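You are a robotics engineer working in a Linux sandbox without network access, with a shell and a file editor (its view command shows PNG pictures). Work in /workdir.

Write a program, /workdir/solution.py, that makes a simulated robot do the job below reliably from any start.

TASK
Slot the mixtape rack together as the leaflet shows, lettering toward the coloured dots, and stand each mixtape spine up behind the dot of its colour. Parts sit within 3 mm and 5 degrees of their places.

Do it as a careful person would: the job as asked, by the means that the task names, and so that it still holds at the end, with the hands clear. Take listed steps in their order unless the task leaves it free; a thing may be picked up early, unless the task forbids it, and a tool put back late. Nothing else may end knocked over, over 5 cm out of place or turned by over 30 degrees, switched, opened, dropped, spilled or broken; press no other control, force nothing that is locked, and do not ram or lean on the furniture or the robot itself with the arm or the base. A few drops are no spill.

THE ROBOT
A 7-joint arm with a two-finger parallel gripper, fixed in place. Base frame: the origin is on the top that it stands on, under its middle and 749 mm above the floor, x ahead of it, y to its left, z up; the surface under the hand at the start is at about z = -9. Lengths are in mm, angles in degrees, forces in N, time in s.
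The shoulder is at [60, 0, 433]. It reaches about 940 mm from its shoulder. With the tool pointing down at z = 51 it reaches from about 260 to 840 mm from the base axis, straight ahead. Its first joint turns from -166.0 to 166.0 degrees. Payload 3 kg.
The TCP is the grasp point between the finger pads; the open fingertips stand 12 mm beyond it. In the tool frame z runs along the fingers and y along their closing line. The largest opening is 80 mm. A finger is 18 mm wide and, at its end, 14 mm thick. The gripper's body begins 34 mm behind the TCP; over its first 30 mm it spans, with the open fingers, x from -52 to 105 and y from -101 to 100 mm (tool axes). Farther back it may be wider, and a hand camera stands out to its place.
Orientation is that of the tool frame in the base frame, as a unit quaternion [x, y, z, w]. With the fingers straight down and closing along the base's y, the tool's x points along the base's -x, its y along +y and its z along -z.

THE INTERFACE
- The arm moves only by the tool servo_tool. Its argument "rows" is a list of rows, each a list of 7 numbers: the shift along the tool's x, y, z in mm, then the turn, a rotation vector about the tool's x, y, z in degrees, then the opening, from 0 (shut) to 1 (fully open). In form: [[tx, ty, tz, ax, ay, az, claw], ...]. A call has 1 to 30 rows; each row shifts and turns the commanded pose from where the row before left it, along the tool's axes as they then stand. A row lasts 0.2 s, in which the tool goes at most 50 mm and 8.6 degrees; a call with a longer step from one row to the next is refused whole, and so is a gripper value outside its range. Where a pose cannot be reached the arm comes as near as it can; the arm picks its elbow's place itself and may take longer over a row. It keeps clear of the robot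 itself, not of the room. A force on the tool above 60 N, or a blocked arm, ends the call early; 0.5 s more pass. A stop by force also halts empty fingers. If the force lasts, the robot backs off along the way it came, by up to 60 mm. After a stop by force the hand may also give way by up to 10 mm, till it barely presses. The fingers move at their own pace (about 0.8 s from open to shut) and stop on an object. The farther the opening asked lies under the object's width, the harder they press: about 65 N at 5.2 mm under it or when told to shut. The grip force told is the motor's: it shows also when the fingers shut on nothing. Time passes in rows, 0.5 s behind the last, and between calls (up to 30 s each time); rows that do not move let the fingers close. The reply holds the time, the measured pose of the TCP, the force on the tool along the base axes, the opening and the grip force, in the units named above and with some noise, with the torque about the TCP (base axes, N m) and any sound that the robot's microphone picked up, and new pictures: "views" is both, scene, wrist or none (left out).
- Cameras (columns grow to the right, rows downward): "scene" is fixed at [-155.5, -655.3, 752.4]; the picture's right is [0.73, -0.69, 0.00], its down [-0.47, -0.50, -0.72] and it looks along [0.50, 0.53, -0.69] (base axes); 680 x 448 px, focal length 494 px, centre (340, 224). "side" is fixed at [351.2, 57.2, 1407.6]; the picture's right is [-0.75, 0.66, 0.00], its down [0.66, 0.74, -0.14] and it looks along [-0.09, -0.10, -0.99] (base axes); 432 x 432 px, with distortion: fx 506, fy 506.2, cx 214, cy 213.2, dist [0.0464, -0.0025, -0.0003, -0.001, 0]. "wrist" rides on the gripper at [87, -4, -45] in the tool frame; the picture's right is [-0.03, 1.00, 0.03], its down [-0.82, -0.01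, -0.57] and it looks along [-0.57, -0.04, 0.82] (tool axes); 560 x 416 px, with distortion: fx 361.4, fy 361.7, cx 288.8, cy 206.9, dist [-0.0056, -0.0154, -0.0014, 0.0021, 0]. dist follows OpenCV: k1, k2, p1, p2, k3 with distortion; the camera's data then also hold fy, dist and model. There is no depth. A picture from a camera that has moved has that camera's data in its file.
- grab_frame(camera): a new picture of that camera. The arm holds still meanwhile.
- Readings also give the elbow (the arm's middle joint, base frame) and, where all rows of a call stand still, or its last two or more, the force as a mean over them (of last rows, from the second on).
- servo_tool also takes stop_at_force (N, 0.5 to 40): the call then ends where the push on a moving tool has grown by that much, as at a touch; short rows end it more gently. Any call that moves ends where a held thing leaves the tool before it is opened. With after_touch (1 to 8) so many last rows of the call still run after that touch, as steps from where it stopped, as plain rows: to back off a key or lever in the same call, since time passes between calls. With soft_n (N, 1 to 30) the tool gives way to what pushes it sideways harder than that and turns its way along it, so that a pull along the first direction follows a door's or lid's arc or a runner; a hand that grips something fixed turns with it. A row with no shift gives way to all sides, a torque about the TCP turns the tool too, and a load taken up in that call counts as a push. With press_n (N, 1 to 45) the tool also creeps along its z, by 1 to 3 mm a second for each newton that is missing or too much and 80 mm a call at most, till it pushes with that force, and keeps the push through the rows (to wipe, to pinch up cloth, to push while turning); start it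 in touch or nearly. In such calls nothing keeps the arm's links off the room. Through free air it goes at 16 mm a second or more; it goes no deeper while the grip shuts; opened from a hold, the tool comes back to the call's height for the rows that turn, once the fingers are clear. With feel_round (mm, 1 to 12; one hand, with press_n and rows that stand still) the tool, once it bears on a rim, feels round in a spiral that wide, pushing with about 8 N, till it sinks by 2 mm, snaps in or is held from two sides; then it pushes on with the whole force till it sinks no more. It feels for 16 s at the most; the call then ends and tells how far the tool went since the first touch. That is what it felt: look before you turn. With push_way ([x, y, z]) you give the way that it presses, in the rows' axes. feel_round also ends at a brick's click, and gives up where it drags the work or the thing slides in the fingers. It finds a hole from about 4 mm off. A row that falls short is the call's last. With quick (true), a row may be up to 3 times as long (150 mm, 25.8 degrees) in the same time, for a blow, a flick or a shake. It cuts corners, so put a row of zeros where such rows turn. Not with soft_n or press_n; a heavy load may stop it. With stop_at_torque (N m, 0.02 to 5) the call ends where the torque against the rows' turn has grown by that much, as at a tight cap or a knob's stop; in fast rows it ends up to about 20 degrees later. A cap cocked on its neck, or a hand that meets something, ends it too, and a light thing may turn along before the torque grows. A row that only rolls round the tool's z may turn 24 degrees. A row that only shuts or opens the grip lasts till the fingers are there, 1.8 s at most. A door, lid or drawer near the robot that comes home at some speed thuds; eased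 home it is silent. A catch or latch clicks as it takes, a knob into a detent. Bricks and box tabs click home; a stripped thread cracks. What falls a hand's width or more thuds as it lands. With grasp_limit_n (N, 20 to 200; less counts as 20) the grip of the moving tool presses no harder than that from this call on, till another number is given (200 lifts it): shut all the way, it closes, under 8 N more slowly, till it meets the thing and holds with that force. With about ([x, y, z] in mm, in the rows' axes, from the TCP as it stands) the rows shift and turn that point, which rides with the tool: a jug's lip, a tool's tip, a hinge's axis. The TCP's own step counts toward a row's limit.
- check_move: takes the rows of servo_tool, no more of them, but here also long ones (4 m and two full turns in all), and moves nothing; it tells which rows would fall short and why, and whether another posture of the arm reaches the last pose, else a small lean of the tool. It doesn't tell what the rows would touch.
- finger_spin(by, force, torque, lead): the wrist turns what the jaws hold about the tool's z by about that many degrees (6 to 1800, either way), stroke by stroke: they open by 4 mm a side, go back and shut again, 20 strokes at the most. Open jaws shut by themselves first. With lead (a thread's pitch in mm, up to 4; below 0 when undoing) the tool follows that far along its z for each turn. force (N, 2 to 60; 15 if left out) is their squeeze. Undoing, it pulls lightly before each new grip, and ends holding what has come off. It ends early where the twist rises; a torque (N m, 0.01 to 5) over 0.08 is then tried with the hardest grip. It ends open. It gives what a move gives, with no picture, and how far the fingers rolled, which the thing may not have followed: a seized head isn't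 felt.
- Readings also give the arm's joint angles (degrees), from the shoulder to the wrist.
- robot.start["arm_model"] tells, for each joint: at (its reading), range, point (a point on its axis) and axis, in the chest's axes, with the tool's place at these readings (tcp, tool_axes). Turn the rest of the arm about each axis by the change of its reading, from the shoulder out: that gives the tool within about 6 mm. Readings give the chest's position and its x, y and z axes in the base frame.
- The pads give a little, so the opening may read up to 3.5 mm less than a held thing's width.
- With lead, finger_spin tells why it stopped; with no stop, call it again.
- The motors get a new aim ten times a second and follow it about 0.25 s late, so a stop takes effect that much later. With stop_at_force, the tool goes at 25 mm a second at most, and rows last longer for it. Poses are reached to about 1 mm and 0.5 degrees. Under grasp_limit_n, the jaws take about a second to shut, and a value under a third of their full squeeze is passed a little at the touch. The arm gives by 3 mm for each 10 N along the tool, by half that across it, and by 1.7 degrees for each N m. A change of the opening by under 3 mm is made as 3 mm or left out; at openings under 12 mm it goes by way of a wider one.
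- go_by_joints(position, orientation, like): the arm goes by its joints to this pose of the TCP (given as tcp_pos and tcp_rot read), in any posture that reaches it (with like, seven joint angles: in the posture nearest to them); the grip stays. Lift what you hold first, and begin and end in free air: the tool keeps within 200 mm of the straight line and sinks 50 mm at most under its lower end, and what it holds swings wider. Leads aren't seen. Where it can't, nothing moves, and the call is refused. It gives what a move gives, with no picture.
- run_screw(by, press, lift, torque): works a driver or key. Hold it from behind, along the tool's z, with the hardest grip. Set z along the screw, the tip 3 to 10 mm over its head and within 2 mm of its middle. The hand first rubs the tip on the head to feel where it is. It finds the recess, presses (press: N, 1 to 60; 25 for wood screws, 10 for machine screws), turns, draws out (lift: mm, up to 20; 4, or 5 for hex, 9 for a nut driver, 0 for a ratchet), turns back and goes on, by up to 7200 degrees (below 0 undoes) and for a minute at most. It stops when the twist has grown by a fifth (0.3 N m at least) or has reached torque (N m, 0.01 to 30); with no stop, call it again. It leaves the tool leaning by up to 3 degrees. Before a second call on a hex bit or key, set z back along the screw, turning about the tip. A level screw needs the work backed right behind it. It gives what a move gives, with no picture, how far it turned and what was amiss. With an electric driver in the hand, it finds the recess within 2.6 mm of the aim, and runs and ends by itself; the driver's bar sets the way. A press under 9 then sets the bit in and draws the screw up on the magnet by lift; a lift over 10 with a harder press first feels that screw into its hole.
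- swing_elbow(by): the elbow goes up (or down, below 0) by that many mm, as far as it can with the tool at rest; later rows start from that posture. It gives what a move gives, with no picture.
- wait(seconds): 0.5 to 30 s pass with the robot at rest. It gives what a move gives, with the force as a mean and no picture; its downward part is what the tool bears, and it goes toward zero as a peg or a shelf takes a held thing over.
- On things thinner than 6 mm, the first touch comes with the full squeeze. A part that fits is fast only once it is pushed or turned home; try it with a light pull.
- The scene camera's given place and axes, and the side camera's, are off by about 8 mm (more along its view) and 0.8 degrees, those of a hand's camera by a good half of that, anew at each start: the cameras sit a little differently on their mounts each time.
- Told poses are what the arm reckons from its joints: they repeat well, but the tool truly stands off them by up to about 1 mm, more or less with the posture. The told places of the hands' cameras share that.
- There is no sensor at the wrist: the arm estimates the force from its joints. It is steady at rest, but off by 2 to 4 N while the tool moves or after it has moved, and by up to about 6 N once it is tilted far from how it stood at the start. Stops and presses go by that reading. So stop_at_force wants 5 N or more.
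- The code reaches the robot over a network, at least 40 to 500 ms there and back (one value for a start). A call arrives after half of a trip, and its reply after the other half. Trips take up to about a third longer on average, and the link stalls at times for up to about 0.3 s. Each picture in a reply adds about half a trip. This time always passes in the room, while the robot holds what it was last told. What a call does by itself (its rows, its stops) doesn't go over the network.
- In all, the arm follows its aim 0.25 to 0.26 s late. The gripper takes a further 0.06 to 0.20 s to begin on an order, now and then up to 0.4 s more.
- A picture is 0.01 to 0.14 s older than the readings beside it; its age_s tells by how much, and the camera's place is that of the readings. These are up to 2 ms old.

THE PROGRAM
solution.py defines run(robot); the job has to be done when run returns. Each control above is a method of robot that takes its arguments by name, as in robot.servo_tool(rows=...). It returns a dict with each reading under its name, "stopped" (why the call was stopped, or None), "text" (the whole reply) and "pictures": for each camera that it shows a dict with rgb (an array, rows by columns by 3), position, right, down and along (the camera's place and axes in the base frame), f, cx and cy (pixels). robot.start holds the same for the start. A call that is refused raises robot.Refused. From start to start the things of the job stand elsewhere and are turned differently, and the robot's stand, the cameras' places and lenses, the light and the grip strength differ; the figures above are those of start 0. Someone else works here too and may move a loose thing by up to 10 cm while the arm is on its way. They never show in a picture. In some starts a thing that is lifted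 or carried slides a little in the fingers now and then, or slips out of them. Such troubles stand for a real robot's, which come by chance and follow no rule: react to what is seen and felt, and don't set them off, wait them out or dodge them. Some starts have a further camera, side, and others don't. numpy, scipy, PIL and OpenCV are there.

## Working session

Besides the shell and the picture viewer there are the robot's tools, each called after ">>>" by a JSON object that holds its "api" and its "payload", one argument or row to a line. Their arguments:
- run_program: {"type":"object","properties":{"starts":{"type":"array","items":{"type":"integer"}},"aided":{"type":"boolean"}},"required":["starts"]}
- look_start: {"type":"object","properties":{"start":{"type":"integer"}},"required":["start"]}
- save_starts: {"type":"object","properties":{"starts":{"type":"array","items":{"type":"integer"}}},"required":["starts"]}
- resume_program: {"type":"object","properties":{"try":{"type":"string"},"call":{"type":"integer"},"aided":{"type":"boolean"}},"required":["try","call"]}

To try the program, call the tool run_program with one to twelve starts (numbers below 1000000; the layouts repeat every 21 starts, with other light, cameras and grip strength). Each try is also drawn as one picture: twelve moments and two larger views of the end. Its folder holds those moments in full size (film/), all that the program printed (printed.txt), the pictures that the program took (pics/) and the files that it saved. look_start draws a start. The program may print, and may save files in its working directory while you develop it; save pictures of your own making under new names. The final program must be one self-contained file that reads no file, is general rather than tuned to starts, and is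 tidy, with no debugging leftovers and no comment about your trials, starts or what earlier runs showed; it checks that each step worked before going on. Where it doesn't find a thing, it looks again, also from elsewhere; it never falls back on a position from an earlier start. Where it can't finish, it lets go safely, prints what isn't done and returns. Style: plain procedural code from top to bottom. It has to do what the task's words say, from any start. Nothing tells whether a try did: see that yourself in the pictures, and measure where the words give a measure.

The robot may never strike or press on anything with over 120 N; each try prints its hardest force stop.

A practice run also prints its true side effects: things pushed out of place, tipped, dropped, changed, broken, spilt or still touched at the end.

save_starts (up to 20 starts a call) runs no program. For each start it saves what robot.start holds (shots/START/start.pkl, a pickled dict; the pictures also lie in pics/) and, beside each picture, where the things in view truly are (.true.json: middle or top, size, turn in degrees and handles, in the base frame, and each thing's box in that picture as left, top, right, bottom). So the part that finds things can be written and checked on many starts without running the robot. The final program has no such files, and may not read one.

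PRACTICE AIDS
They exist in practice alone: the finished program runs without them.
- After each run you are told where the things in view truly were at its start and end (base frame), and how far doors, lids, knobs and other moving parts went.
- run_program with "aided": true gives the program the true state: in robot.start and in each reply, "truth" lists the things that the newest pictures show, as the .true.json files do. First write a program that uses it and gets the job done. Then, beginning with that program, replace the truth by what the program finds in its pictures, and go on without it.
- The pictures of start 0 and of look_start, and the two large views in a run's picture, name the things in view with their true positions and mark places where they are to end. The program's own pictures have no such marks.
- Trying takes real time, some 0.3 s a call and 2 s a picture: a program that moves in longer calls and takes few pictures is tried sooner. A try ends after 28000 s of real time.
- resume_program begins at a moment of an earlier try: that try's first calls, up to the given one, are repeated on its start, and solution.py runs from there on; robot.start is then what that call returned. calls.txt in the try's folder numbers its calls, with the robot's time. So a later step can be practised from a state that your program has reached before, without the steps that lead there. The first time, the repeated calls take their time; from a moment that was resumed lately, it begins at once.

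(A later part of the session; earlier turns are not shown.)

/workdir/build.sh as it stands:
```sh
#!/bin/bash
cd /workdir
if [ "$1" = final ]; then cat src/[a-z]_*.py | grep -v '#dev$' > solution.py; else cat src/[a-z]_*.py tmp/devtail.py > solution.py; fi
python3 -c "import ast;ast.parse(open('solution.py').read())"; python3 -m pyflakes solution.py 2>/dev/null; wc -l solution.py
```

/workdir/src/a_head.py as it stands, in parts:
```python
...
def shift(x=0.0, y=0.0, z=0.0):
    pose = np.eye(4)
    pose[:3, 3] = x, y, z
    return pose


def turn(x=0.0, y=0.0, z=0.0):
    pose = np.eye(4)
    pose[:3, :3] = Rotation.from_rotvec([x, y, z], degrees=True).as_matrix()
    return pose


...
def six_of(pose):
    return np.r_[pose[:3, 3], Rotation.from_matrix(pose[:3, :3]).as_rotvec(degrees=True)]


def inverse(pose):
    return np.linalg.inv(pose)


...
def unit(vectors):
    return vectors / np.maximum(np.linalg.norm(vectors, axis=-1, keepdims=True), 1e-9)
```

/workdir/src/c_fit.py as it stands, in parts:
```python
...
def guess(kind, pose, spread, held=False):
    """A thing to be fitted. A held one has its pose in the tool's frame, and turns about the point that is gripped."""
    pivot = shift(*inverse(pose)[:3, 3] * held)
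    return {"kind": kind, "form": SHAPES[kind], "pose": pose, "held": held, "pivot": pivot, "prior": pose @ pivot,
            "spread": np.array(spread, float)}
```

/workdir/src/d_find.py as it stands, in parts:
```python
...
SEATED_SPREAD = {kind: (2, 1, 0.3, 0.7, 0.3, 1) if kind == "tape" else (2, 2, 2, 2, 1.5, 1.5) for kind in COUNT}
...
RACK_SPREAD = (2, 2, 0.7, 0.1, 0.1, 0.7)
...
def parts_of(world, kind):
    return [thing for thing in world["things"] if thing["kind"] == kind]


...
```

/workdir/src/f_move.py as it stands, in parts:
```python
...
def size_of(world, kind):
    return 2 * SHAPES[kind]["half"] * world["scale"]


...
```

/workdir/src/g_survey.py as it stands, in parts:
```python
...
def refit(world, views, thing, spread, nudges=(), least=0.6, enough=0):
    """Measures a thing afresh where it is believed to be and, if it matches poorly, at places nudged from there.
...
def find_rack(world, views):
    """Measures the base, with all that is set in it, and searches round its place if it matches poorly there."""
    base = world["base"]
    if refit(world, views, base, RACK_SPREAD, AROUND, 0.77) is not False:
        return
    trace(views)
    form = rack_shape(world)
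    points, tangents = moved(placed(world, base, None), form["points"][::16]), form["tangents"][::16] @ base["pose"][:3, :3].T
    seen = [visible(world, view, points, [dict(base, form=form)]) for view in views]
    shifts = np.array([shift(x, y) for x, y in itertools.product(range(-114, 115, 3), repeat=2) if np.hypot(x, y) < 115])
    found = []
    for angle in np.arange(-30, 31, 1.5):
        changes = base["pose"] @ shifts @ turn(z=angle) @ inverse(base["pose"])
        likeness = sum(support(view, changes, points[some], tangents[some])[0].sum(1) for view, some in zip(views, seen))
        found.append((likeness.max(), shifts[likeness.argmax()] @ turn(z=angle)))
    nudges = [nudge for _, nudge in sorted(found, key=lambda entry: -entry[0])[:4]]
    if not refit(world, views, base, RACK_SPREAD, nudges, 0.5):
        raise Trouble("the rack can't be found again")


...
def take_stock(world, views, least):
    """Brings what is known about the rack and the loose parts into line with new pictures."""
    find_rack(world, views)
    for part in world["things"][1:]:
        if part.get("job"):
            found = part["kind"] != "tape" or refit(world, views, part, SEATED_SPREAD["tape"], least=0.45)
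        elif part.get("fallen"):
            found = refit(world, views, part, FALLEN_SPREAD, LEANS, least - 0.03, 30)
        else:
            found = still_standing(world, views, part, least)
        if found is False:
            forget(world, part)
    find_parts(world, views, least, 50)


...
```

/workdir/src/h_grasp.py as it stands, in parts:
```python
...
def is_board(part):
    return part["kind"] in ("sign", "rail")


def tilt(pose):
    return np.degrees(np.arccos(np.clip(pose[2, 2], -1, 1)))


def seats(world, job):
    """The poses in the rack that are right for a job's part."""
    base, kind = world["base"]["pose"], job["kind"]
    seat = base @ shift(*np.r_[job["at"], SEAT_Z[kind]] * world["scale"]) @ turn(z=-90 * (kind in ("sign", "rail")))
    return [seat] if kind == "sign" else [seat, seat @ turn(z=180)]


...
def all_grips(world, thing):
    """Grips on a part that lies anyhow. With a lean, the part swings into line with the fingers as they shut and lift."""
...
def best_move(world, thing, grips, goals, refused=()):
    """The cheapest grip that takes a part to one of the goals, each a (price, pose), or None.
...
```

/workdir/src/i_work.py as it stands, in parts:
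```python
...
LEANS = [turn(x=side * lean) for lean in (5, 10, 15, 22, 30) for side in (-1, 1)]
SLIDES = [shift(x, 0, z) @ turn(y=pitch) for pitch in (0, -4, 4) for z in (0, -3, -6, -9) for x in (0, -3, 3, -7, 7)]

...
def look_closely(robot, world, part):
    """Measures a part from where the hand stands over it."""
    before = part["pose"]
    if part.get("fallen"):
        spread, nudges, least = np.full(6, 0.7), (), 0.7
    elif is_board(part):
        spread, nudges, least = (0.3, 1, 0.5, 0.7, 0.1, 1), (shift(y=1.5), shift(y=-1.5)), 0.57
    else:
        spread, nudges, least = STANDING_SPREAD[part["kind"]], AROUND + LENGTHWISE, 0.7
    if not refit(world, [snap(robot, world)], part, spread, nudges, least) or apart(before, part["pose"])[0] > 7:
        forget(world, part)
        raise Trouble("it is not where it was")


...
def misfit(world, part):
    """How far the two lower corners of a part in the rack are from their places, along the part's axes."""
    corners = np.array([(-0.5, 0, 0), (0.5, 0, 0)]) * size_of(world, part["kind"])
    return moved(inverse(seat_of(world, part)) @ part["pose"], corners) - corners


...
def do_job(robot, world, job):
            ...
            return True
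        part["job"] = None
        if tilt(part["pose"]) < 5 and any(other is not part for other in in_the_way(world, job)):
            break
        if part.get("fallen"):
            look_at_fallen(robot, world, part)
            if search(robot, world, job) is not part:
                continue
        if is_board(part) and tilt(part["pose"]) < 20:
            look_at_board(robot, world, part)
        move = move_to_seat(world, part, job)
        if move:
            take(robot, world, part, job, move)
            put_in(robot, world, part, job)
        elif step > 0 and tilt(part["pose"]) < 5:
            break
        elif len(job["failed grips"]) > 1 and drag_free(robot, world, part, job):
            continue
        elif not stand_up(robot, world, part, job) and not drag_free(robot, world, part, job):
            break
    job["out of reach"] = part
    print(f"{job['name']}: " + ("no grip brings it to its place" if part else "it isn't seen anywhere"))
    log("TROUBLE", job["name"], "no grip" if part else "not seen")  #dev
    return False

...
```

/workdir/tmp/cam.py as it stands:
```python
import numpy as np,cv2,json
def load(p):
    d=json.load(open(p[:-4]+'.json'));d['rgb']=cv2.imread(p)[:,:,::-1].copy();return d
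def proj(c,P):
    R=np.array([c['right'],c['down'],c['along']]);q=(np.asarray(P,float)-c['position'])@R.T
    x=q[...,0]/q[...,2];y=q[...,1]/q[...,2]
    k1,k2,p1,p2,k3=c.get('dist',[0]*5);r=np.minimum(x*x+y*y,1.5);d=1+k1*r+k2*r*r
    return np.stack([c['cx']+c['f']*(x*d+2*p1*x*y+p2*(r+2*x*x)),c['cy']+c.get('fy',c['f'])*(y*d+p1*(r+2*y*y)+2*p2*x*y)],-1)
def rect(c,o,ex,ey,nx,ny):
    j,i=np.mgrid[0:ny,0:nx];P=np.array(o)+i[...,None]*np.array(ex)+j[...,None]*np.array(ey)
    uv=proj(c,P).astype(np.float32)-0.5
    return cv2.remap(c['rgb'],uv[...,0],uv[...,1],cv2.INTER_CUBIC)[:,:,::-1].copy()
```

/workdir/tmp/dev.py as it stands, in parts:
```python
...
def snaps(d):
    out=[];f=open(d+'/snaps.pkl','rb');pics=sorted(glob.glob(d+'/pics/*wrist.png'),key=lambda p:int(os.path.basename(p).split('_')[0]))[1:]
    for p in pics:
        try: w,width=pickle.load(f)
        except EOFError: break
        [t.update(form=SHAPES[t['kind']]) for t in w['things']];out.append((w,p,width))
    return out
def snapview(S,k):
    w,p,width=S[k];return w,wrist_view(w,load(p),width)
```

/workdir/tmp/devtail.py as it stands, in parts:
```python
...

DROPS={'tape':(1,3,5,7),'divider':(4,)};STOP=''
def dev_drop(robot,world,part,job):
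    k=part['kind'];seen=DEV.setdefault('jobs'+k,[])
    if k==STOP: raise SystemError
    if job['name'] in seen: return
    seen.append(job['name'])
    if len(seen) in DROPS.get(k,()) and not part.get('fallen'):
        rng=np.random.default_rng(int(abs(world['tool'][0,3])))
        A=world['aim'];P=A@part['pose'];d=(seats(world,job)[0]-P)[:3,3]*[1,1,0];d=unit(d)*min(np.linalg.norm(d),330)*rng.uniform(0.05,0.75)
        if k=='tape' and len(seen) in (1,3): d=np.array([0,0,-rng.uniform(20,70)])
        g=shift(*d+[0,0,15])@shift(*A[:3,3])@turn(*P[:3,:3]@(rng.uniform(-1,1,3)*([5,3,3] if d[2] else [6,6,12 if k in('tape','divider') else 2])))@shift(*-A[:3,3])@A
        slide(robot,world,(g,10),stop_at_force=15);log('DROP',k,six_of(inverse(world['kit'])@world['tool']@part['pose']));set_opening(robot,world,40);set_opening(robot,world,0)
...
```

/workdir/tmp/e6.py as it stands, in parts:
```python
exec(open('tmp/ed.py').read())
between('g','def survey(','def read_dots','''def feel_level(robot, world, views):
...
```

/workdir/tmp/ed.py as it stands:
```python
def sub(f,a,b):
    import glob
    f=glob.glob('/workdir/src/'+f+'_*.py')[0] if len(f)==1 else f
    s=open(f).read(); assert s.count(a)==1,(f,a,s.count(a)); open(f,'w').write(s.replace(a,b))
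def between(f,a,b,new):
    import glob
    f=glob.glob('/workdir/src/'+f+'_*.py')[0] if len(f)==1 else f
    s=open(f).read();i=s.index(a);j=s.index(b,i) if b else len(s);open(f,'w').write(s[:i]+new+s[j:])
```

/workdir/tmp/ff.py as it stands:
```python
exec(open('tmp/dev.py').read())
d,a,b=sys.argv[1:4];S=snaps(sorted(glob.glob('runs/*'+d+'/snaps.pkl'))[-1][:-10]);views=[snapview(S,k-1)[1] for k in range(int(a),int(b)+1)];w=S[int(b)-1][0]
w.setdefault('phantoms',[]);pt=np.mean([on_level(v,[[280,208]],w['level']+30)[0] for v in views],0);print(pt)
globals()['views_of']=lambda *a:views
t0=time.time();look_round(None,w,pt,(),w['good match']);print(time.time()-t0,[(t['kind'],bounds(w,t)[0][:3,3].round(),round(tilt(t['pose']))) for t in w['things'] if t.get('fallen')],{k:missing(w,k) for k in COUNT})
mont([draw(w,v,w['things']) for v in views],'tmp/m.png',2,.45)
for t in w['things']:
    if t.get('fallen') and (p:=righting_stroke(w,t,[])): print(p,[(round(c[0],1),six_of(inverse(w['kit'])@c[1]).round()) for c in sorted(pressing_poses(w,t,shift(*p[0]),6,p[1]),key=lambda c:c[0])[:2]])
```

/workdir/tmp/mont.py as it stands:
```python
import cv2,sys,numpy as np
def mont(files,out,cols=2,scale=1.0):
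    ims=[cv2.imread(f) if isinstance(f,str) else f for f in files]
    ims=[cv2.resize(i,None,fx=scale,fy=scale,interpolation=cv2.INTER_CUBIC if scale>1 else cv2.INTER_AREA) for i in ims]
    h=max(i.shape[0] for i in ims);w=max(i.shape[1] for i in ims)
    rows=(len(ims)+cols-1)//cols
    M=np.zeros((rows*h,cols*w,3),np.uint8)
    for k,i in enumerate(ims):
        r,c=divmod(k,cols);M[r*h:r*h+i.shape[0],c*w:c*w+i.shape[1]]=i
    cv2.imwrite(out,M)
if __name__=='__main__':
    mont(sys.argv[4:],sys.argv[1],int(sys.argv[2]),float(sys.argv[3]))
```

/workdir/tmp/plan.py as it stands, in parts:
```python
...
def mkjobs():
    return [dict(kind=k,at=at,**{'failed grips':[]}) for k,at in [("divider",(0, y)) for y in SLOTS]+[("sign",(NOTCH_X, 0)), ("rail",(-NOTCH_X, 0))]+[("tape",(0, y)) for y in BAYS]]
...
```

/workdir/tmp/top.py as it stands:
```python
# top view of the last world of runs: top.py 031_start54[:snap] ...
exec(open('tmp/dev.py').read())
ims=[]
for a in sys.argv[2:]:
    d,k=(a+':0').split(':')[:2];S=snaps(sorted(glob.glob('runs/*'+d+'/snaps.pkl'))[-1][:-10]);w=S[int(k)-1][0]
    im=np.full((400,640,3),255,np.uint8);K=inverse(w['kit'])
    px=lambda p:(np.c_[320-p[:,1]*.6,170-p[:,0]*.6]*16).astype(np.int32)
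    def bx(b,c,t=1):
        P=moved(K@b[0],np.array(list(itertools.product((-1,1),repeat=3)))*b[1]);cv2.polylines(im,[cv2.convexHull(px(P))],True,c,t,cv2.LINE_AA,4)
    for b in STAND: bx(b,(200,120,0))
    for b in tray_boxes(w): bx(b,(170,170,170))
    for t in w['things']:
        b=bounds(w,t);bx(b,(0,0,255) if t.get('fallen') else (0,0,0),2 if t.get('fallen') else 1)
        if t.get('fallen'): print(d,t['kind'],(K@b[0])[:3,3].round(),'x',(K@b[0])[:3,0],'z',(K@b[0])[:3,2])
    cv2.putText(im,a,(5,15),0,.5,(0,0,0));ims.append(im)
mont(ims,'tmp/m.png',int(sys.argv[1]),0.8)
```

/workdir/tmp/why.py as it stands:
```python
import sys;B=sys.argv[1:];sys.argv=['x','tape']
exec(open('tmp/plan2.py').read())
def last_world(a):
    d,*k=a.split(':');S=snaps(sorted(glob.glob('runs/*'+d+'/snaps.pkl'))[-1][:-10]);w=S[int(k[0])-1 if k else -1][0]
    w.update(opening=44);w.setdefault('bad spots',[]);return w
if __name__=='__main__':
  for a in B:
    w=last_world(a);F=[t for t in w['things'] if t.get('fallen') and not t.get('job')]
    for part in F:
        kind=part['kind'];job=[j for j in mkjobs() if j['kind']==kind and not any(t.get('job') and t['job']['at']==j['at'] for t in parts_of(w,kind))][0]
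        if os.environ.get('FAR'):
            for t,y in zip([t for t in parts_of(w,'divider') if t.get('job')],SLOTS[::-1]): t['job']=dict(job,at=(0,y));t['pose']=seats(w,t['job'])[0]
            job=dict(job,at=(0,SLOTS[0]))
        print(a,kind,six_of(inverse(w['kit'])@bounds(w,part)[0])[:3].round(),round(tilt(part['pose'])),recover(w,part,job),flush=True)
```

View /workdir/tmp/m.png

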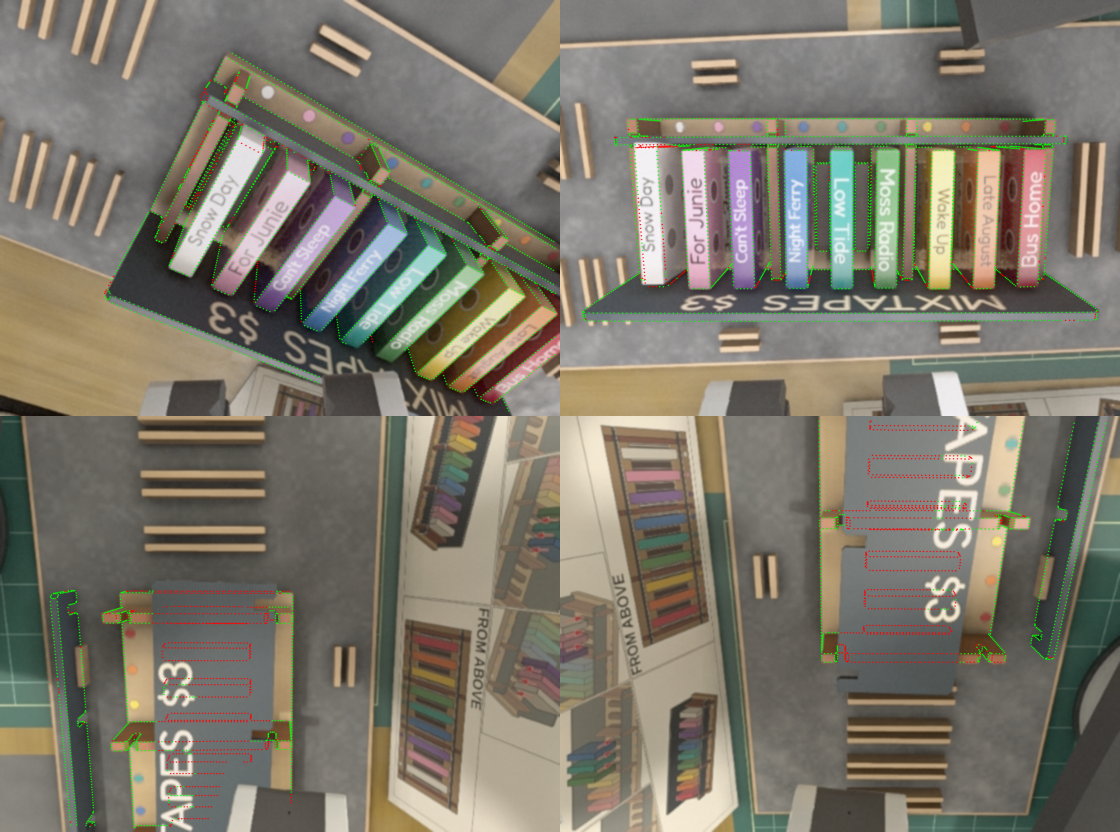

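```bash
cd /workdir && cat > tmp/e1.py <<'E'
exec(open('tmp/ed.py').read())
sub('g','''    if not refit(world, views, base, RACK_SPREAD, nudges, 0.5):
''','''    if not (refit(world, views, base, RACK_SPREAD, nudges, 0.5) or refit(world, views, base, RACK_SPREAD, (), 0.35, 900)):
''')
E
python3 tmp/e1.py; V=1 python3 tmp/ff.py start114 34 37 | grep -v "refit tape" | cut -c1-140; cat > tmp/t1.py <<'E'
exec(open('tmp/dev.py').read())
for r in sorted(glob.glob('runs/03[35]*/snaps.pkl')):
    S=snaps(r[:-10]);w=S[-1][0];views=[snapview(S,k)[1] for k in(-3,-2,-1)]
    if not any(t.get('job') for t in parts_of(w,'tape')): continue
    find_rack(w,views);out=[]
    for t in w['things']:
        if t.get('job'):
            ok=refit(w,views,t,(2,1,2,0.7,2,1) if t['kind']=='tape' else SEATED_SPREAD[t['kind']],[shift(z=3)@turn(y=s*3) for s in(-1,1)],0.45);m=misfit(w,t);out.append('%.1f/%.1f%s'%(np.linalg.norm(m.mean(0)),m[:,2].max(),'' if ok else '!'))
    print(r[5:-10],*out)
E
python3 tmp/t1.py
```

```text
[ 416.67 -149.74   35.51]
  refit base  [ 0.33  0.64  0.57 -0.07  0.08 -0.03] 0.48 2289
  refit base  [ 0.33  0.64  0.57 -0.07  0.08 -0.03] 0.48 2289
  refit base  [ 0.33  0.64  0.57 -0.07  0.08 -0.03] 0.48 2289
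  refit rail  [-0.45 -0.56  0.31 -0.12 -0.05 -0.07] 0.95 263
cand fallen sign 0.95 471 [ 361.57 -168.05   74.07] 90.11855444670444
cand fallen sign 0.85 393 [341.32 -58.08  73.95] 90.22683985028304
cand fallen sign 0.95 471 [ 361.57 -168.06   74.07] 90.12338129276566
cand fallen sign 0.83 371 [ 381.81 -278.08   74.02] 90.13007924901221
cand fallen sign 0.95 471 [ 361.58 -168.07   74.08] 90.11834023571679
cand fallen sign 0.74 374 [ 381.23 -278.24   74.06] 91.09721075037578
cand fallen sign 0.83 135 [ 192.62 -218.49   39.82] 45.38535980460248
cand fallen sign 0.67 262 [ 401.82 -387.92   78.25] 92.54409032232333
cand fallen sign 0.69 327 [244.87 -91.57  79.8 ] 74.91613292525544
cand fallen sign 0.6 175 [ 546.17 -359.46   53.64] 13.830521458651164
  refit base  [-0.05 -0.04  0.09 -0.    0.01 -0.  ] 0.94 956
  refit rail  [-0.    0.01  0.07  0.01 -0.   -0.  ] 0.94 263
  refit sign  [-0.01 -0.01  0.   -0.   -0.    0.01] 0.95 471
39.39753079414368 [('sign', array([ 362., -168.,   74.]), 90)] {'divider': 0, 'sign': 0, 'rail': 0, 'tape': 0}
033_start100 0.9/1.0 5.1/0.7 0.5/0.0 1.0/-0.2 1.0/0.8 0.7/1.4 0.7/0.8 0.2/0.3 0.6/-0.1 0.5/-0.1 1.0/-0.3 0.5/-0.2 0.9/0.1 0.4/0.3 0.7/-0.1
033_start90 0.6/-0.6! 1.0/2.2 1.3/-0.6 0.8/0.1! 0.3/0.1 0.5/0.3 0.7/1.6 0.8/-0.6 1.5/0.2! 0.7/0.0! 0.6/0.2! 1.0/-0.3 0.4/-0.1!
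033_start91 0.6/0.2 1.1/0.7 0.4/0.3 1.3/1.4 1.3/0.6 0.4/1.3 0.2/0.2 1.0/-0.4 1.0/0.8 0.7/0.8 1.2/0.1 0.1/0.0 2.4/0.5 0.8/0.4 0.9/-0.2
033_start92 0.4/0.3 0.9/-0.2 5.8/-0.4 0.8/0.6 0.7/0.2 0.7/1.3 0.8/0.2 0.7/0.2 0.5/0.0 0.6/-0.5 1.1/1.3 0.3/0.5 1.1/0.7 1.6/-0.6 1.2/-0.6
033_start93 0.4/0.2 0.7/-0.6 1.3/-0.2 1.2/-0.4 0.5/0.4 0.8/-0.6 0.8/-0.7 0.8/-0.7 0.4/0.2 0.4/-0.1 0.7/-0.1 2.0/-0.4 1.1/0.1 2.7/-2.5 0.5/-0.2
033_start94 0.6/-0.4 1.7/-1.6 0.8/-0.6 0.6/0.5 1.1/-0.8 0.4/0.7 0.8/-0.6 0.6/-0.4 0.3/0.2 1.0/0.7 0.5/0.9 1.0/-0.3 1.1/-0.8 0.9/0.4 1.2/-0.3
033_start95 0.5/0.2 0.4/-0.1 0.5/0.9 1.0/-0.1 0.5/1.1 0.8/-0.5 1.2/0.9 0.3/0.4 1.3/-0.6 0.8/0.9 0.7/-0.3 1.1/-0.2 0.4/-0.3 0.4/0.1 1.9/-1.2
033_start97 1.0/0.9 0.6/1.1 0.9/0.6 1.0/0.8 1.0/0.7 0.7/0.9 0.5/-0.1 0.9/1.6 0.6/0.2 0.6/0.4 0.3/0.1 0.7/-0.2 0.4/0.4 0.8/0.8
033_start98 0.5/0.5 0.7/0.7 2.6/3.1 0.5/0.6 0.8/0.4 1.4/0.9 4.2/2.4 1.2/0.4 0.4/0.4 1.5/-0.6 1.8/0.9 0.5/-0.3 2.2/-1.7 1.6/1.7 0.9/1.6
033_start99 1.6/1.6 1.4/1.4 0.9/0.2 0.7/1.1 3.5/1.9 0.7/0.4 2.5/1.1 1.4/1.1 0.8/0.8 0.6/0.1 0.8/0.6 1.4/-0.7 0.7/0.4 1.3/-0.6 0.8/0.9
035_start104 0.5/0.4 1.6/1.8 1.2/1.0 3.3/0.9 0.5/0.3 1.3/0.9 0.8/0.6 2.0/2.0 1.0/0.6 0.4/-0.0 0.5/0.1 0.7/-0.2 1.1/1.2 1.9/-0.3
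035_start105 0.6/0.4 0.3/0.2 5.2/0.4 1.1/-0.8 0.5/0.9 0.8/0.0 0.9/-0.4 0.3/0.2 2.7/-0.9 1.0/-0.9 1.9/1.7 1.7/-1.3 1.0/-0.8 0.9/-0.8 0.4/-0.0
035_start107 0.9/0.5 0.4/0.4 3.7/1.4 0.8/-0.5 1.0/-0.1 1.1/0.3 0.6/0.8 0.6/0.6 1.1/2.0 2.9/0.4 1.1/0.8 1.3/1.1 0.5/0.1 0.5/0.5 1.3/2.1
035_start108 0.5/0.3 1.2/0.5 0.8/-0.5 3.1/-0.2 1.5/-0.5 1.3/2.3 0.9/1.3 1.0/0.2 0.9/0.9 3.9/1.5 1.5/0.5 0.5/0.4 0.4/0.0 0.8/1.0 0.1/0.2
035_start112 0.6/0.7 0.9/0.9 1.3/0.3 0.7/0.9 0.3/0.6 1.3/1.7 0.3/-0.1 1.5/1.3 1.1/0.3 0.9/-0.7 0.5/0.2 0.5/0.5 0.3/0.6 0.7/0.5 1.4/0.5
035_start113 0.5/0.5 0.8/0.2 0.7/1.2 0.7/-0.6 2.5/5.4 1.1/2.2 0.9/-0.1 0.7/-0.2 1.6/-0.3 0.8/-0.6 2.8/-0.9 2.7/0.0 1.3/0.8 1.3/-0.8 0.6/0.4
035_start116 0.6/0.9 0.6/0.2 0.5/0.3 0.4/0.2 0.4/-0.1 0.1/0.0 1.0/-0.8 0.5/0.9 0.4/0.1 0.9/-0.2 1.2/0.0 0.1/0.2 0.3/-0.2 0.7/0.5 1.0/-0.0
```

```bash
cd /workdir && cat > tmp/e1.py <<'E'
exec(open('tmp/ed.py').read())
sub('g','''refit(world, views, part, SEATED_SPREAD["tape"], least=0.45)''','''refit(world, views, part, (2, 1, 1, 0.7, 1, 1), RIDING_HIGH, 0.45)''')
sub('i','''SLIDES = [''','''RIDING_HIGH = [shift(z=3) @ turn(y=pitch) for pitch in (-3, 3)]
SLIDES = [''')
E
python3 tmp/e1.py; sed -i "s/(2,1,2,0.7,2,1)/(2,1,1,0.7,1,1)/; s/if t.get('job'):$/if t.get('job') and t['kind']=='tape':/" tmp/t1.py; python3 tmp/t1.py | awk '{m=0;for(i=2;i<=NF;i++){split($i,a,"/"); if(a[1]>2.3||a[2]>2.5) printf "%s %s; ",$1,$i}}'; echo
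cat > tmp/t2.py <<'E'
import sys;sys.argv=['x']
__name__='m';exec(open('tmp/why.py').read())
for st in ('start114:34','start96:33','start100:33','start104:33'):
  for kind in ('sign','rail'):
   for dx,flip in ((0,0),(0,180),(25,0),(-25,180)):
    w=last_world(st);w['things']=[t for t in w['things'] if t['kind'] not in('sign',kind,'divider')];jobs=mkjobs()
    for j in jobs[:4+(kind=='rail')]: w['things'].append(dict(guess(j['kind'],seats(w,j)[0],0),job=j))
    L,T,H=size_of(w,kind);part=dict(guess(kind,w['base']['pose']@shift(dx,10,66*w['scale']+T/2)@turn(z=90+flip)@turn(x=90)@shift(z=-H/2),0),fallen=True);w['things'].append(part)
    G=[g for g in all_grips(w,part) if g['hold'][2,2]<0];t0=time.time()
    m=best_move(w,part,G,[(0,s) for s in seats(w,jobs[4+(kind=='rail')])],[])
    print(st,kind,dx,'top to',(inverse(w['kit'])@part['pose'])[0,2].round(),len(G),m and (six_of(m['hold']).round(),'lean',six_of(inverse(part['pose'])@m['from'])[3].round(),round(m['price'])),round(time.time()-t0))
E
python3 tmp/t2.py; python3 tmp/top.py 2 start96 | head; grep -l -e "TROUBLE the sign .*\(hold\|left the\)" -e "TROUBLE the front rail .*\(hold\|left the\)" runs/0[23]*/log.txt
```

```text
033_start98 2.4/2.8; 035_start113 2.4/5.1; 035_start113 2.7/0.0; 
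start114:34 sign 0 top to 1.0 480 (array([ -0.,   0.,  95.,   0., 180.,   0.]), 'lean', np.float64(-50.0), 13) 0
start114:34 sign 0 top to -1.0 480 (array([ -0.,   0.,  95.,   0., 180.,   0.]), 'lean', np.float64(-50.0), 23) 0
start114:34 sign 25 top to 1.0 480 (array([ -0.,   0.,  95.,   0., 180.,   0.]), 'lean', np.float64(-50.0), 14) 0
start114:34 sign -25 top to -1.0 480 (array([ 85.,   0.,  95.,   0., 180.,   0.]), 'lean', np.float64(-50.0), 20) 1
start114:34 rail 0 top to 1.0 480 None 0
start114:34 rail 0 top to -1.0 480 (array([  -6.,    0.,   33.,   -0., -165.,   -0.]), 'lean', np.float64(-38.0), 18) 1
start114:34 rail 25 top to 1.0 480 None 0
start114:34 rail -25 top to -1.0 480 (array([  -6.,    0.,   33.,   -0., -165.,   -0.]), 'lean', np.float64(-38.0), 17) 1
start96:33 sign 0 top to 1.0 480 (array([ -0.,   0.,  88.,   0., 180.,   0.]), 'lean', np.float64(-50.0), 13) 0
start96:33 sign 0 top to -1.0 480 (array([ 79.,   0.,  88.,   0., 180.,   0.]), 'lean', np.float64(-50.0), 26) 0
start96:33 sign 25 top to 1.0 480 (array([ -0.,   0.,  88.,   0., 180.,   0.]), 'lean', np.float64(-50.0), 14) 0
start96:33 sign -25 top to -1.0 480 (array([ 79.,   0.,  88.,   0., 180.,   0.]), 'lean', np.float64(-38.0), 22) 1
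start96:33 rail 0 top to 1.0 480 None 0
start96:33 rail 0 top to -1.0 480 (array([  -2.,    0.,   31.,   -0., -150.,   -0.]), 'lean', np.float64(-50.0), 26) 1
start96:33 rail 25 top to 1.0 480 None 0
start96:33 rail -25 top to -1.0 480 (array([ 79.,   0.,  29.,   0., 180.,   0.]), 'lean', np.float64(-38.0), 23) 1
start100:33 sign 0 top to 1.0 480 (array([   0.,   -0.,   88., -180.,    0.,    0.]), 'lean', np.float64(-50.0), 13) 0
start100:33 sign 0 top to -1.0 480 (array([   0.,   -0.,   88., -180.,    0.,    0.]), 'lean', np.float64(-50.0), 15) 0
start100:33 sign 25 top to 1.0 480 (array([   0.,   -0.,   88., -180.,    0.,    0.]), 'lean', np.float64(-50.0), 14) 0
start100:33 sign -25 top to -1.0 480 (array([   0.,   -0.,   88., -180.,    0.,    0.]), 'lean', np.float64(-38.0), 13) 0
start100:33 rail 0 top to 1.0 480 None 0
start100:33 rail 0 top to -1.0 480 (array([   0.,   -0.,   28., -180.,    0.,    0.]), 'lean', np.float64(-50.0), 14) 0
start100:33 rail 25 top to 1.0 480 None 0
start100:33 rail -25 top to -1.0 480 (array([   0.,   -0.,   28., -180.,    0.,    0.]), 'lean', np.float64(-38.0), 14) 0
start104:33 sign 0 top to 1.0 480 (array([ -0.,   0.,  91.,   0., 180.,   0.]), 'lean', np.float64(-50.0), 18) 1
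start104:33 sign 0 top to -1.0 480 (array([   0.,   -0.,   91., -180.,    0.,    0.]), 'lean', np.float64(-50.0), 16) 0
start104:33 sign 25 top to 1.0 480 (array([ -0.,   0.,  91.,   0., 180.,   0.]), 'lean', np.float64(-50.0), 18) 0
start104:33 sign -25 top to -1.0 480 (array([   0.,   -0.,   91., -180.,    0.,    0.]), 'lean', np.float64(-38.0), 13) 0
start104:33 rail 0 top to 1.0 480 None 0
start104:33 rail 0 top to -1.0 480 (array([   0.,   -0.,   30., -180.,    0.,    0.]), 'lean', np.float64(-38.0), 11) 0
start104:33 rail 25 top to 1.0 480 None 0
start104:33 rail -25 top to -1.0 480 (array([   0.,   -0.,   30., -180.,    0.,    0.]), 'lean', np.float64(-38.0), 11) 0
start96 sign [140.  15.  12.] x [-0. -1.  0.] z [ 0.91 -0.   -0.42]
runs/021_start9/log.txt
runs/024_start42/log.txt
runs/033_start96/log.txt
runs/035_start114/log.txt
```

```bash
cd /workdir && cat > tmp/e1.py <<'E'
exec(open('tmp/ed.py').read())
sub('h','''        if move:
            return move
    return None
''','''        if move:
            return move
    if is_board(thing) and thing.get("fallen"):
        return best_move(world, thing, all_grips(world, thing), goals, job["failed grips"])
    return None
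''')
sub('i','''if is_board(part) and tilt(part["pose"]) < 20:''','''if is_board(part):''')
sub('tmp/devtail.py',"DROPS={'tape':(1,3,5,7),'divider':(4,)};STOP=''","DROPS={'sign':(1,),'rail':(1,)};STOP='tape'")
sub('tmp/devtail.py',"""        g=shift(""","""        if k in('sign','rail'): d=unit(d)*rng.uniform(20,170)+[0,0,1e-3]
        g=shift(""")
E
python3 tmp/e1.py; ./build.sh; for r in 021_start9 024_start42 033_start96 035_start114; do grep -m1 -B4 -e "TROUBLE the sign .*\(hold\|left the\)" -e "TROUBLE the front rail .*\(hold\|left the\)" runs/$r/log.txt | cut -c1-100; done
```

```text
2056 solution.py
  width 6.1 6.0 [1.4, 0.6, 2.1]
  lifted [1.1, -0.8, -2.5] 6.1 None
  !! 384.9 {'heard': 'thud'} [279.8, -215.1, 182.5]
  other posture [-45.3 -1.3 0.8 166.3 12.5 24.3 21.6] [-71.1 -1.0 29.5 165.0 15.0 25.0 22.0]
TROUBLE the front rail the arm was stopped on its way (the held thing left the tool; the commanded p
take rail [-105.0 0.0 27.8 173.9 -0.0 46.6] 0 1 8 17.6
 snap 37 t 352.7
  refit rail  [-0.0 -0.6 -0.0 -1.3 -0.0 -0.0] 1.0 38
  width 18.2 5.6 [-1.9, -0.6, 1.8]
TROUBLE the front rail the fingers don't hold it [167.0 -175.7 27.8 -117.6 -104.5 -31.4]
  refit sign  [0.0 0.5 -0.0 0.1 -0.0 -0.1] 0.83 43
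  width 5.6 5.6 [3.9, 1.6, 2.5]
  lifted [0.7, -0.5, -0.1] 5.6 None
  !! 339.3 {'heard': 'thud'} [402.1, -156.7, 262.7]
TROUBLE the sign the arm was stopped on its way (the held thing left the tool; the commanded pose is
  refit sign  [-0.0 -0.0 0.1 0.0 0.0 0.1] 0.99 9
  width 6.0 6.0 [0.3, -0.2, 1.5]
  lifted [-0.3, -0.4, -3.7] 6.0 None
  !! 350.7 {'heard': 'thud'} [416.2, -149.7, 266.5]
TROUBLE the sign the arm was stopped on its way (the held thing left the tool; the commanded pose is
```

>>> {"api": "run_program", "payload": {
  "starts": [110,114,115,117,118,119],
  "aided": true
}}

```text
start 110: the simulator could not run this start; take another

start 114: the program ran to its end; ended at 558 s after 259 calls; force stops 0; side effects: none; picture: runs/036_start114/film.png
truly, at the start (base frame, mm): rack divider middle [274.0, 185.0, 35.0], turned -168.0 degrees; rack divider middle [284.0, 139.0, 35.0], turned -168.0 degrees; rack divider middle [294.0, 92.0, 35.0], turned -168.0 degrees; rack divider middle [304.0, 45.0, 35.0], turned -168.0 degrees; front rail middle [225.0, -211.0, 22.0], turned 102.0 degrees; rack sign middle [482.0, -156.0, 54.0], turned 102.0 degrees; red mixtape middle [508.0, -546.0, 39.0], turned -168.0 degrees; orange mixtape middle [350.0, -522.0, 39.0], turned -168.0 degrees; yellow mixtape middle [492.0, -472.0, 39.0], turned -168.0 degrees; green mixtape middle [333.0, -487.0, 39.0], turned -168.0 degrees; teal mixtape middle [476.0, -398.0, 39.0], turned -168.0 degrees; blue mixtape middle [358.0, -559.0, 39.0], turned -168.0 degrees; purple mixtape middle [500.0, -509.0, 39.0], turned -168.0 degrees; pink mixtape middle [484.0, -435.0, 39.0], turned -168.0 degrees; white mixtape middle [334.0, -448.0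, 39.0], turned -168.0 degrees; tape rack base middle [353.0, -183.0, 21.0], turned -78.0 degrees
truly, at the end (base frame, mm): rack divider middle [319.0, -20.0, 40.0], turned -168.0 degrees; rack divider middle [342.0, -129.0, 40.0], turned -168.0 degrees; rack divider middle [366.0, -239.0, 40.0], turned -168.0 degrees; rack divider middle [389.0, -348.0, 40.0], turned -168.0 degrees; front rail middle [225.0, -211.0, 22.0], turned 102.0 degrees; rack sign middle [498.0, -163.0, 20.0], turned 106.0 degrees; red mixtape middle [508.0, -546.0, 39.0], turned -168.0 degrees; orange mixtape middle [350.0, -522.0, 39.0], turned -168.0 degrees; yellow mixtape middle [492.0, -472.0, 39.0], turned -168.0 degrees; green mixtape middle [333.0, -488.0, 39.0], turned -168.0 degrees; teal mixtape middle [476.0, -398.0, 39.0], turned -168.0 degrees; blue mixtape middle [358.0, -559.0, 39.0], turned -168.0 degrees; purple mixtape middle [500.0, -509.0, 39.0], turned -168.0 degrees; pink mixtape middle [484.0, -435.0, 39.0], turned -168.0 degrees; white mixtape middle [334.0, -448.0, 39.0], turned -168.0 degrees; tape rack base middle [354.0, -184.0, 21.0], turned -78.0 degrees
the sign: the fingers don't hold it
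the sign: no grip brings it to its place
the sign: no grip brings it to its place
the sign: no grip brings it to its place
the sign: no grip brings it to its place
Not done: the sign, the front rail, the mixtape for dot 1, the mixtape for dot 2, the mixtape for dot 3, the mixtape for dot 4, the mixtape for dot 5, the mixtape for dot 6, the mixtape for dot 7, the mixtape for dot 8, the mixtape for dot 9

start 115: the program ran to its end; ended at 1482 s after 495 calls; force stops 2, the hardest at 60 N; side effects: wj mix teal is still touched; picture: runs/036_start115/film.png
truly, at the start (base frame, mm): rack divider middle [276.0, -619.0, 36.0], turned -3.0 degrees; rack divider middle [278.0, -572.0, 36.0], turned -3.0 degrees; rack divider middle [287.0, -526.0, 36.0], turned -3.0 degrees; rack divider middle [284.0, -478.0, 36.0], turned -3.0 degrees; front rail middle [427.0, -256.0, 23.0], turned -93.0 degrees; rack sign middle [168.0, -241.0, 55.0], turned -93.0 degrees; red mixtape middle [247.0, 136.0, 40.0], turned -3.0 degrees; orange mixtape middle [391.0, 72.0, 40.0], turned -3.0 degrees; yellow mixtape middle [242.0, 62.0, 40.0], turned -3.0 degrees; green mixtape middle [388.0, 34.0, 40.0], turned -3.0 degrees; teal mixtape middle [238.0, -13.0, 40.0], turned -3.0 degrees; blue mixtape middle [393.0, 109.0, 40.0], turned -3.0 degrees; purple mixtape middle [245.0, 99.0, 40.0], turned -3.0 degrees; pink mixtape middle [240.0, 25.0, 40.0], turned -3.0 degrees; white mixtape middle [386.0, -3.0, 40.0], turned -3.0 degrees; tape rack base middle [298.0, -249.0, 22.0], turned 87.0 degrees
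truly, at the end (base frame, mm): rack divider middle [289.0, -413.0, 41.0], turned -3.0 degrees; rack divider middle [295.0, -303.0, 41.0], turned -3.0 degrees; rack divider middle [301.0, -193.0, 41.0], turned -3.0 degrees; rack divider middle [307.0, -84.0, 41.0], turned -3.0 degrees; front rail middle [358.0, -252.0, 53.0], turned -93.0 degrees; rack sign middle [238.0, -245.0, 84.0], turned 87.0 degrees; red mixtape middle [247.0, 136.0, 40.0], turned -3.0 degrees; orange mixtape middle [391.0, 72.0, 40.0], turned -3.0 degrees; yellow mixtape middle [243.0, 62.0, 40.0], turned -3.0 degrees; green mixtape middle [389.0, 34.0, 40.0], turned -3.0 degrees; teal mixtape middle [238.0, -13.0, 180.0], turned -3.0 degrees; blue mixtape middle [393.0, 109.0, 40.0], turned -3.0 degrees; purple mixtape middle [245.0, 99.0, 40.0], turned -3.0 degrees; pink mixtape middle [240.0, 25.0, 40.0], turned -2.0 degrees; white mixtape middle [386.0, -3.0, 40.0], turned -3.0 degrees; tape rack base middle [298.0, -248.0, 22.0], turned 87.0 degrees
the sign: the fingers don't hold it
the sign: it is not where it was
the front rail: the fingers don't hold it
the front rail: it is not where it was
gave up

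start 117: the program ran to its end; ended at 663 s after 286 calls; force stops 0; side effects: wj swift foot tipped; wj mix red is still touched; picture: runs/036_start117/film.png
truly, at the start (base frame, mm): rack divider middle [284.0, 188.0, 32.0], turned -175.0 degrees; rack divider middle [287.0, 144.0, 32.0], turned -175.0 degrees; rack divider middle [291.0, 99.0, 32.0], turned -176.0 degrees; rack divider middle [295.0, 54.0, 32.0], turned -175.0 degrees; front rail middle [189.0, -174.0, 20.0], turned 95.0 degrees; rack sign middle [435.0, -154.0, 50.0], turned 94.0 degrees; red mixtape middle [411.0, -519.0, 36.0], turned -175.0 degrees; orange mixtape middle [267.0, -478.0, 36.0], turned -175.0 degrees; yellow mixtape middle [406.0, -449.0, 36.0], turned -175.0 degrees; green mixtape middle [264.0, -442.0, 36.0], turned -174.0 degrees; teal mixtape middle [400.0, -378.0, 36.0], turned 4.0 degrees; blue mixtape middle [270.0, -513.0, 36.0], turned -175.0 degrees; purple mixtape middle [408.0, -484.0, 36.0], turned -175.0 degrees; pink mixtape middle [403.0, -413.0, 36.0], turned -175.0 degrees; white mixtape middle [262.0, -407.0, 36.0], turned -175.0 degrees; tape rack base middle [312.0, -164.0, 19.0], turned -85.0 degrees
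truly, at the end (base frame, mm): rack divider middle [300.0, -7.0, 37.0], turned -176.0 degrees; rack divider middle [308.0, -111.0, 37.0], turned -176.0 degrees; rack divider middle [316.0, -215.0, 37.0], turned -176.0 degrees; rack divider middle [324.0, -319.0, 37.0], turned -176.0 degrees; front rail middle [255.0, -167.0, 48.0], turned 94.0 degrees; rack sign middle [368.0, -159.0, 78.0], turned -86.0 degrees; red mixtape middle [411.0, -519.0, 176.0], turned -175.0 degrees; orange mixtape middle [267.0, -478.0, 36.0], turned -175.0 degrees; yellow mixtape middle [406.0, -449.0, 36.0], turned -175.0 degrees; green mixtape middle [265.0, -442.0, 36.0], turned -174.0 degrees; teal mixtape middle [400.0, -378.0, 36.0], turned 4.0 degrees; blue mixtape middle [270.0, -513.0, 36.0], turned -175.0 degrees; purple mixtape middle [409.0, -484.0, 36.0], turned -175.0 degrees; pink mixtape middle [403.0, -413.0, 36.0], turned -175.0 degrees; white mixtape middle [262.0, -407.0, 36.0], turned -175.0 degrees; duster middle [297.0, -726.0, 9.0], its own corners [[238.0, -710.0, 6.0], [250.0, -791.0, -5.0], [372.0, -654.0, -5.0], [314.0, -587.0, -3.0]], 32% lying open
the sign: the fingers don't hold it
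the front rail: the fingers don't hold it
gave up

start 118: the program ran to its end; ended at 4094 s after 1173 calls; force stops 0; side effects: none; picture: runs/036_start118/film.png
truly, at the start (base frame, mm): rack divider middle [272.0, -175.0, 35.0], turned -51.0 degrees; rack divider middle [309.0, -149.0, 35.0], turned -51.0 degrees; rack divider middle [344.0, -120.0, 35.0], turned -51.0 degrees; rack divider middle [380.0, -92.0, 35.0], turned -51.0 degrees; front rail middle [629.0, -49.0, 23.0], turned -141.0 degrees; rack sign middle [472.0, 144.0, 54.0], turned -141.0 degrees; red mixtape middle [789.0, 333.0, 39.0], turned -51.0 degrees; orange mixtape middle [837.0, 189.0, 39.0], turned -51.0 degrees; yellow mixtape middle [734.0, 288.0, 39.0], turned -51.0 degrees; green mixtape middle [809.0, 167.0, 39.0], turned -51.0 degrees; teal mixtape middle [678.0, 243.0, 39.0], turned -51.0 degrees; blue mixtape middle [864.0, 212.0, 39.0], turned -51.0 degrees; purple mixtape middle [765.0, 306.0, 39.0], turned 128.0 degrees; pink mixtape middle [706.0, 265.0, 39.0], turned -51.0 degrees; white mixtape middle [781.0, 144.0, 39.0], turned -51.0 degrees; mixtape rack leaflet middle [312.0, 218.0, 136.0], turned 41.0 degrees
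truly, at the end (base frame, mm): rack divider middle [428.0, -52.0, 40.0], turned -51.0 degrees; rack divider middle [510.0, 15.0, 40.0], turned -51.0 degrees; rack divider middle [592.0, 81.0, 40.0], turned -51.0 degrees; rack divider middle [674.0, 147.0, 40.0], turned -51.0 degrees; front rail middle [629.0, -49.0, 23.0], turned -141.0 degrees; rack sign middle [529.0, 74.0, 99.0], turned -140.0 degrees; red mixtape middle [789.0, 333.0, 39.0], turned -51.0 degrees; orange mixtape middle [837.0, 189.0, 39.0], turned -51.0 degrees; yellow mixtape middle [734.0, 288.0, 39.0], turned -51.0 degrees; green mixtape middle [809.0, 167.0, 39.0], turned -51.0 degrees; teal mixtape middle [678.0, 243.0, 39.0], turned -51.0 degrees; blue mixtape middle [865.0, 212.0, 39.0], turned -51.0 degrees; purple mixtape middle [765.0, 306.0, 39.0], turned 128.0 degrees; pink mixtape middle [706.0, 265.0, 39.0], turned -51.0 degrees; white mixtape middle [781.0, 144.0, 39.0], turned -51.0 degrees; purple band t-shirt middle [121.0, -368.0, 41.0], its own corners (two of the hem, then the upper outer ends) [[204.0, -470.0, 2.0], [98.0, -378.0, -1.0], [281.0, -371.0, -2.0], [122.0, -470.0, -2.0]], the middle of its top edge [63.0, -251.0, 2.0], 13% lying open
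the sign: the fingers don't hold it
the sign: it is not where it was
the sign: it is not where it was
the sign: the fingers did not get round it
the sign: it is not where it was
the sign: it is not where it was
the sign: it is not where it was
the sign: the fingers did not get round it
the sign: the fingers did not get round it
the sign: the fingers did not get round it
the sign: the fingers did not get round it
the sign: the fingers did not get round it
the sign: it is not where it was
the sign: the fingers did not get round it
the sign: the fingers did not get round it
the sign: the fingers did not get round it
the sign: the fingers did not get round it
the sign: it is not where it was
the sign: the fingers did not get round it
the sign: it is not where it was
the sign: it is not where it was
gave up

start 119: the program ran to its end; ended at 785 s after 271 calls; force stops 1, the hardest at 60 N; side effects: wj mix red is still touched; picture: runs/036_start119/film.png
truly, at the start (base frame, mm): rack divider middle [317.0, 351.0, 34.0], turned -177.0 degrees; rack divider middle [320.0, 304.0, 34.0], turned -177.0 degrees; rack divider middle [322.0, 257.0, 34.0], turned -177.0 degrees; rack divider middle [325.0, 209.0, 34.0], turned -177.0 degrees; front rail middle [210.0, -34.0, 22.0], turned 102.0 degrees; rack sign middle [467.0, -13.0, 53.0], turned 93.0 degrees; red mixtape middle [431.0, -397.0, 38.0], turned -177.0 degrees; orange mixtape middle [281.0, -349.0, 38.0], turned -177.0 degrees; yellow mixtape middle [427.0, -322.0, 38.0], turned -178.0 degrees; green mixtape middle [279.0, -312.0, 38.0], turned -177.0 degrees; teal mixtape middle [423.0, -248.0, 38.0], turned -177.0 degrees; blue mixtape middle [283.0, -386.0, 38.0], turned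 -177.0 degrees; purple mixtape middle [429.0, -360.0, 38.0], turned -177.0 degrees; pink mixtape middle [425.0, -285.0, 38.0], turned -177.0 degrees; white mixtape middle [277.0, -274.0, 38.0], turned 3.0 degrees; mixtape rack leaflet middle [625.0, 122.0, 131.0], turned -87.0 degrees
truly, at the end (base frame, mm): rack divider middle [328.0, 145.0, 39.0], turned -177.0 degrees; rack divider middle [334.0, 35.0, 39.0], turned -177.0 degrees; rack divider middle [340.0, -75.0, 39.0], turned -177.0 degrees; rack divider middle [346.0, -185.0, 39.0], turned -177.0 degrees; front rail middle [277.0, -23.0, 51.0], turned 93.0 degrees; rack sign middle [396.0, -17.0, 83.0], turned 93.0 degrees; red mixtape middle [431.0, -396.0, 178.0], turned -177.0 degrees; orange mixtape middle [281.0, -349.0, 38.0], turned -177.0 degrees; yellow mixtape middle [427.0, -322.0, 38.0], turned -178.0 degrees; green mixtape middle [279.0, -312.0, 38.0], turned -177.0 degrees; teal mixtape middle [423.0, -248.0, 38.0], turned -177.0 degrees; blue mixtape middle [283.0, -386.0, 38.0], turned -177.0 degrees; purple mixtape middle [429.0, -360.0, 38.0], turned -177.0 degrees; pink mixtape middle [425.0, -285.0, 38.0], turned -177.0 degrees; white mixtape middle [277.0, -274.0, 38.0], turned 3.0 degrees; duster middle [307.0, -582.0, 9.0], its own corners [[248.0, -565.0, 6.0], [258.0, -646.0, -5.0], [384.0, -512.0, -5.0], [327.0, -443.0, -3.0]], 32% lying open
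the sign: the fingers don't hold it
the front rail: the fingers don't hold it
gave up
```

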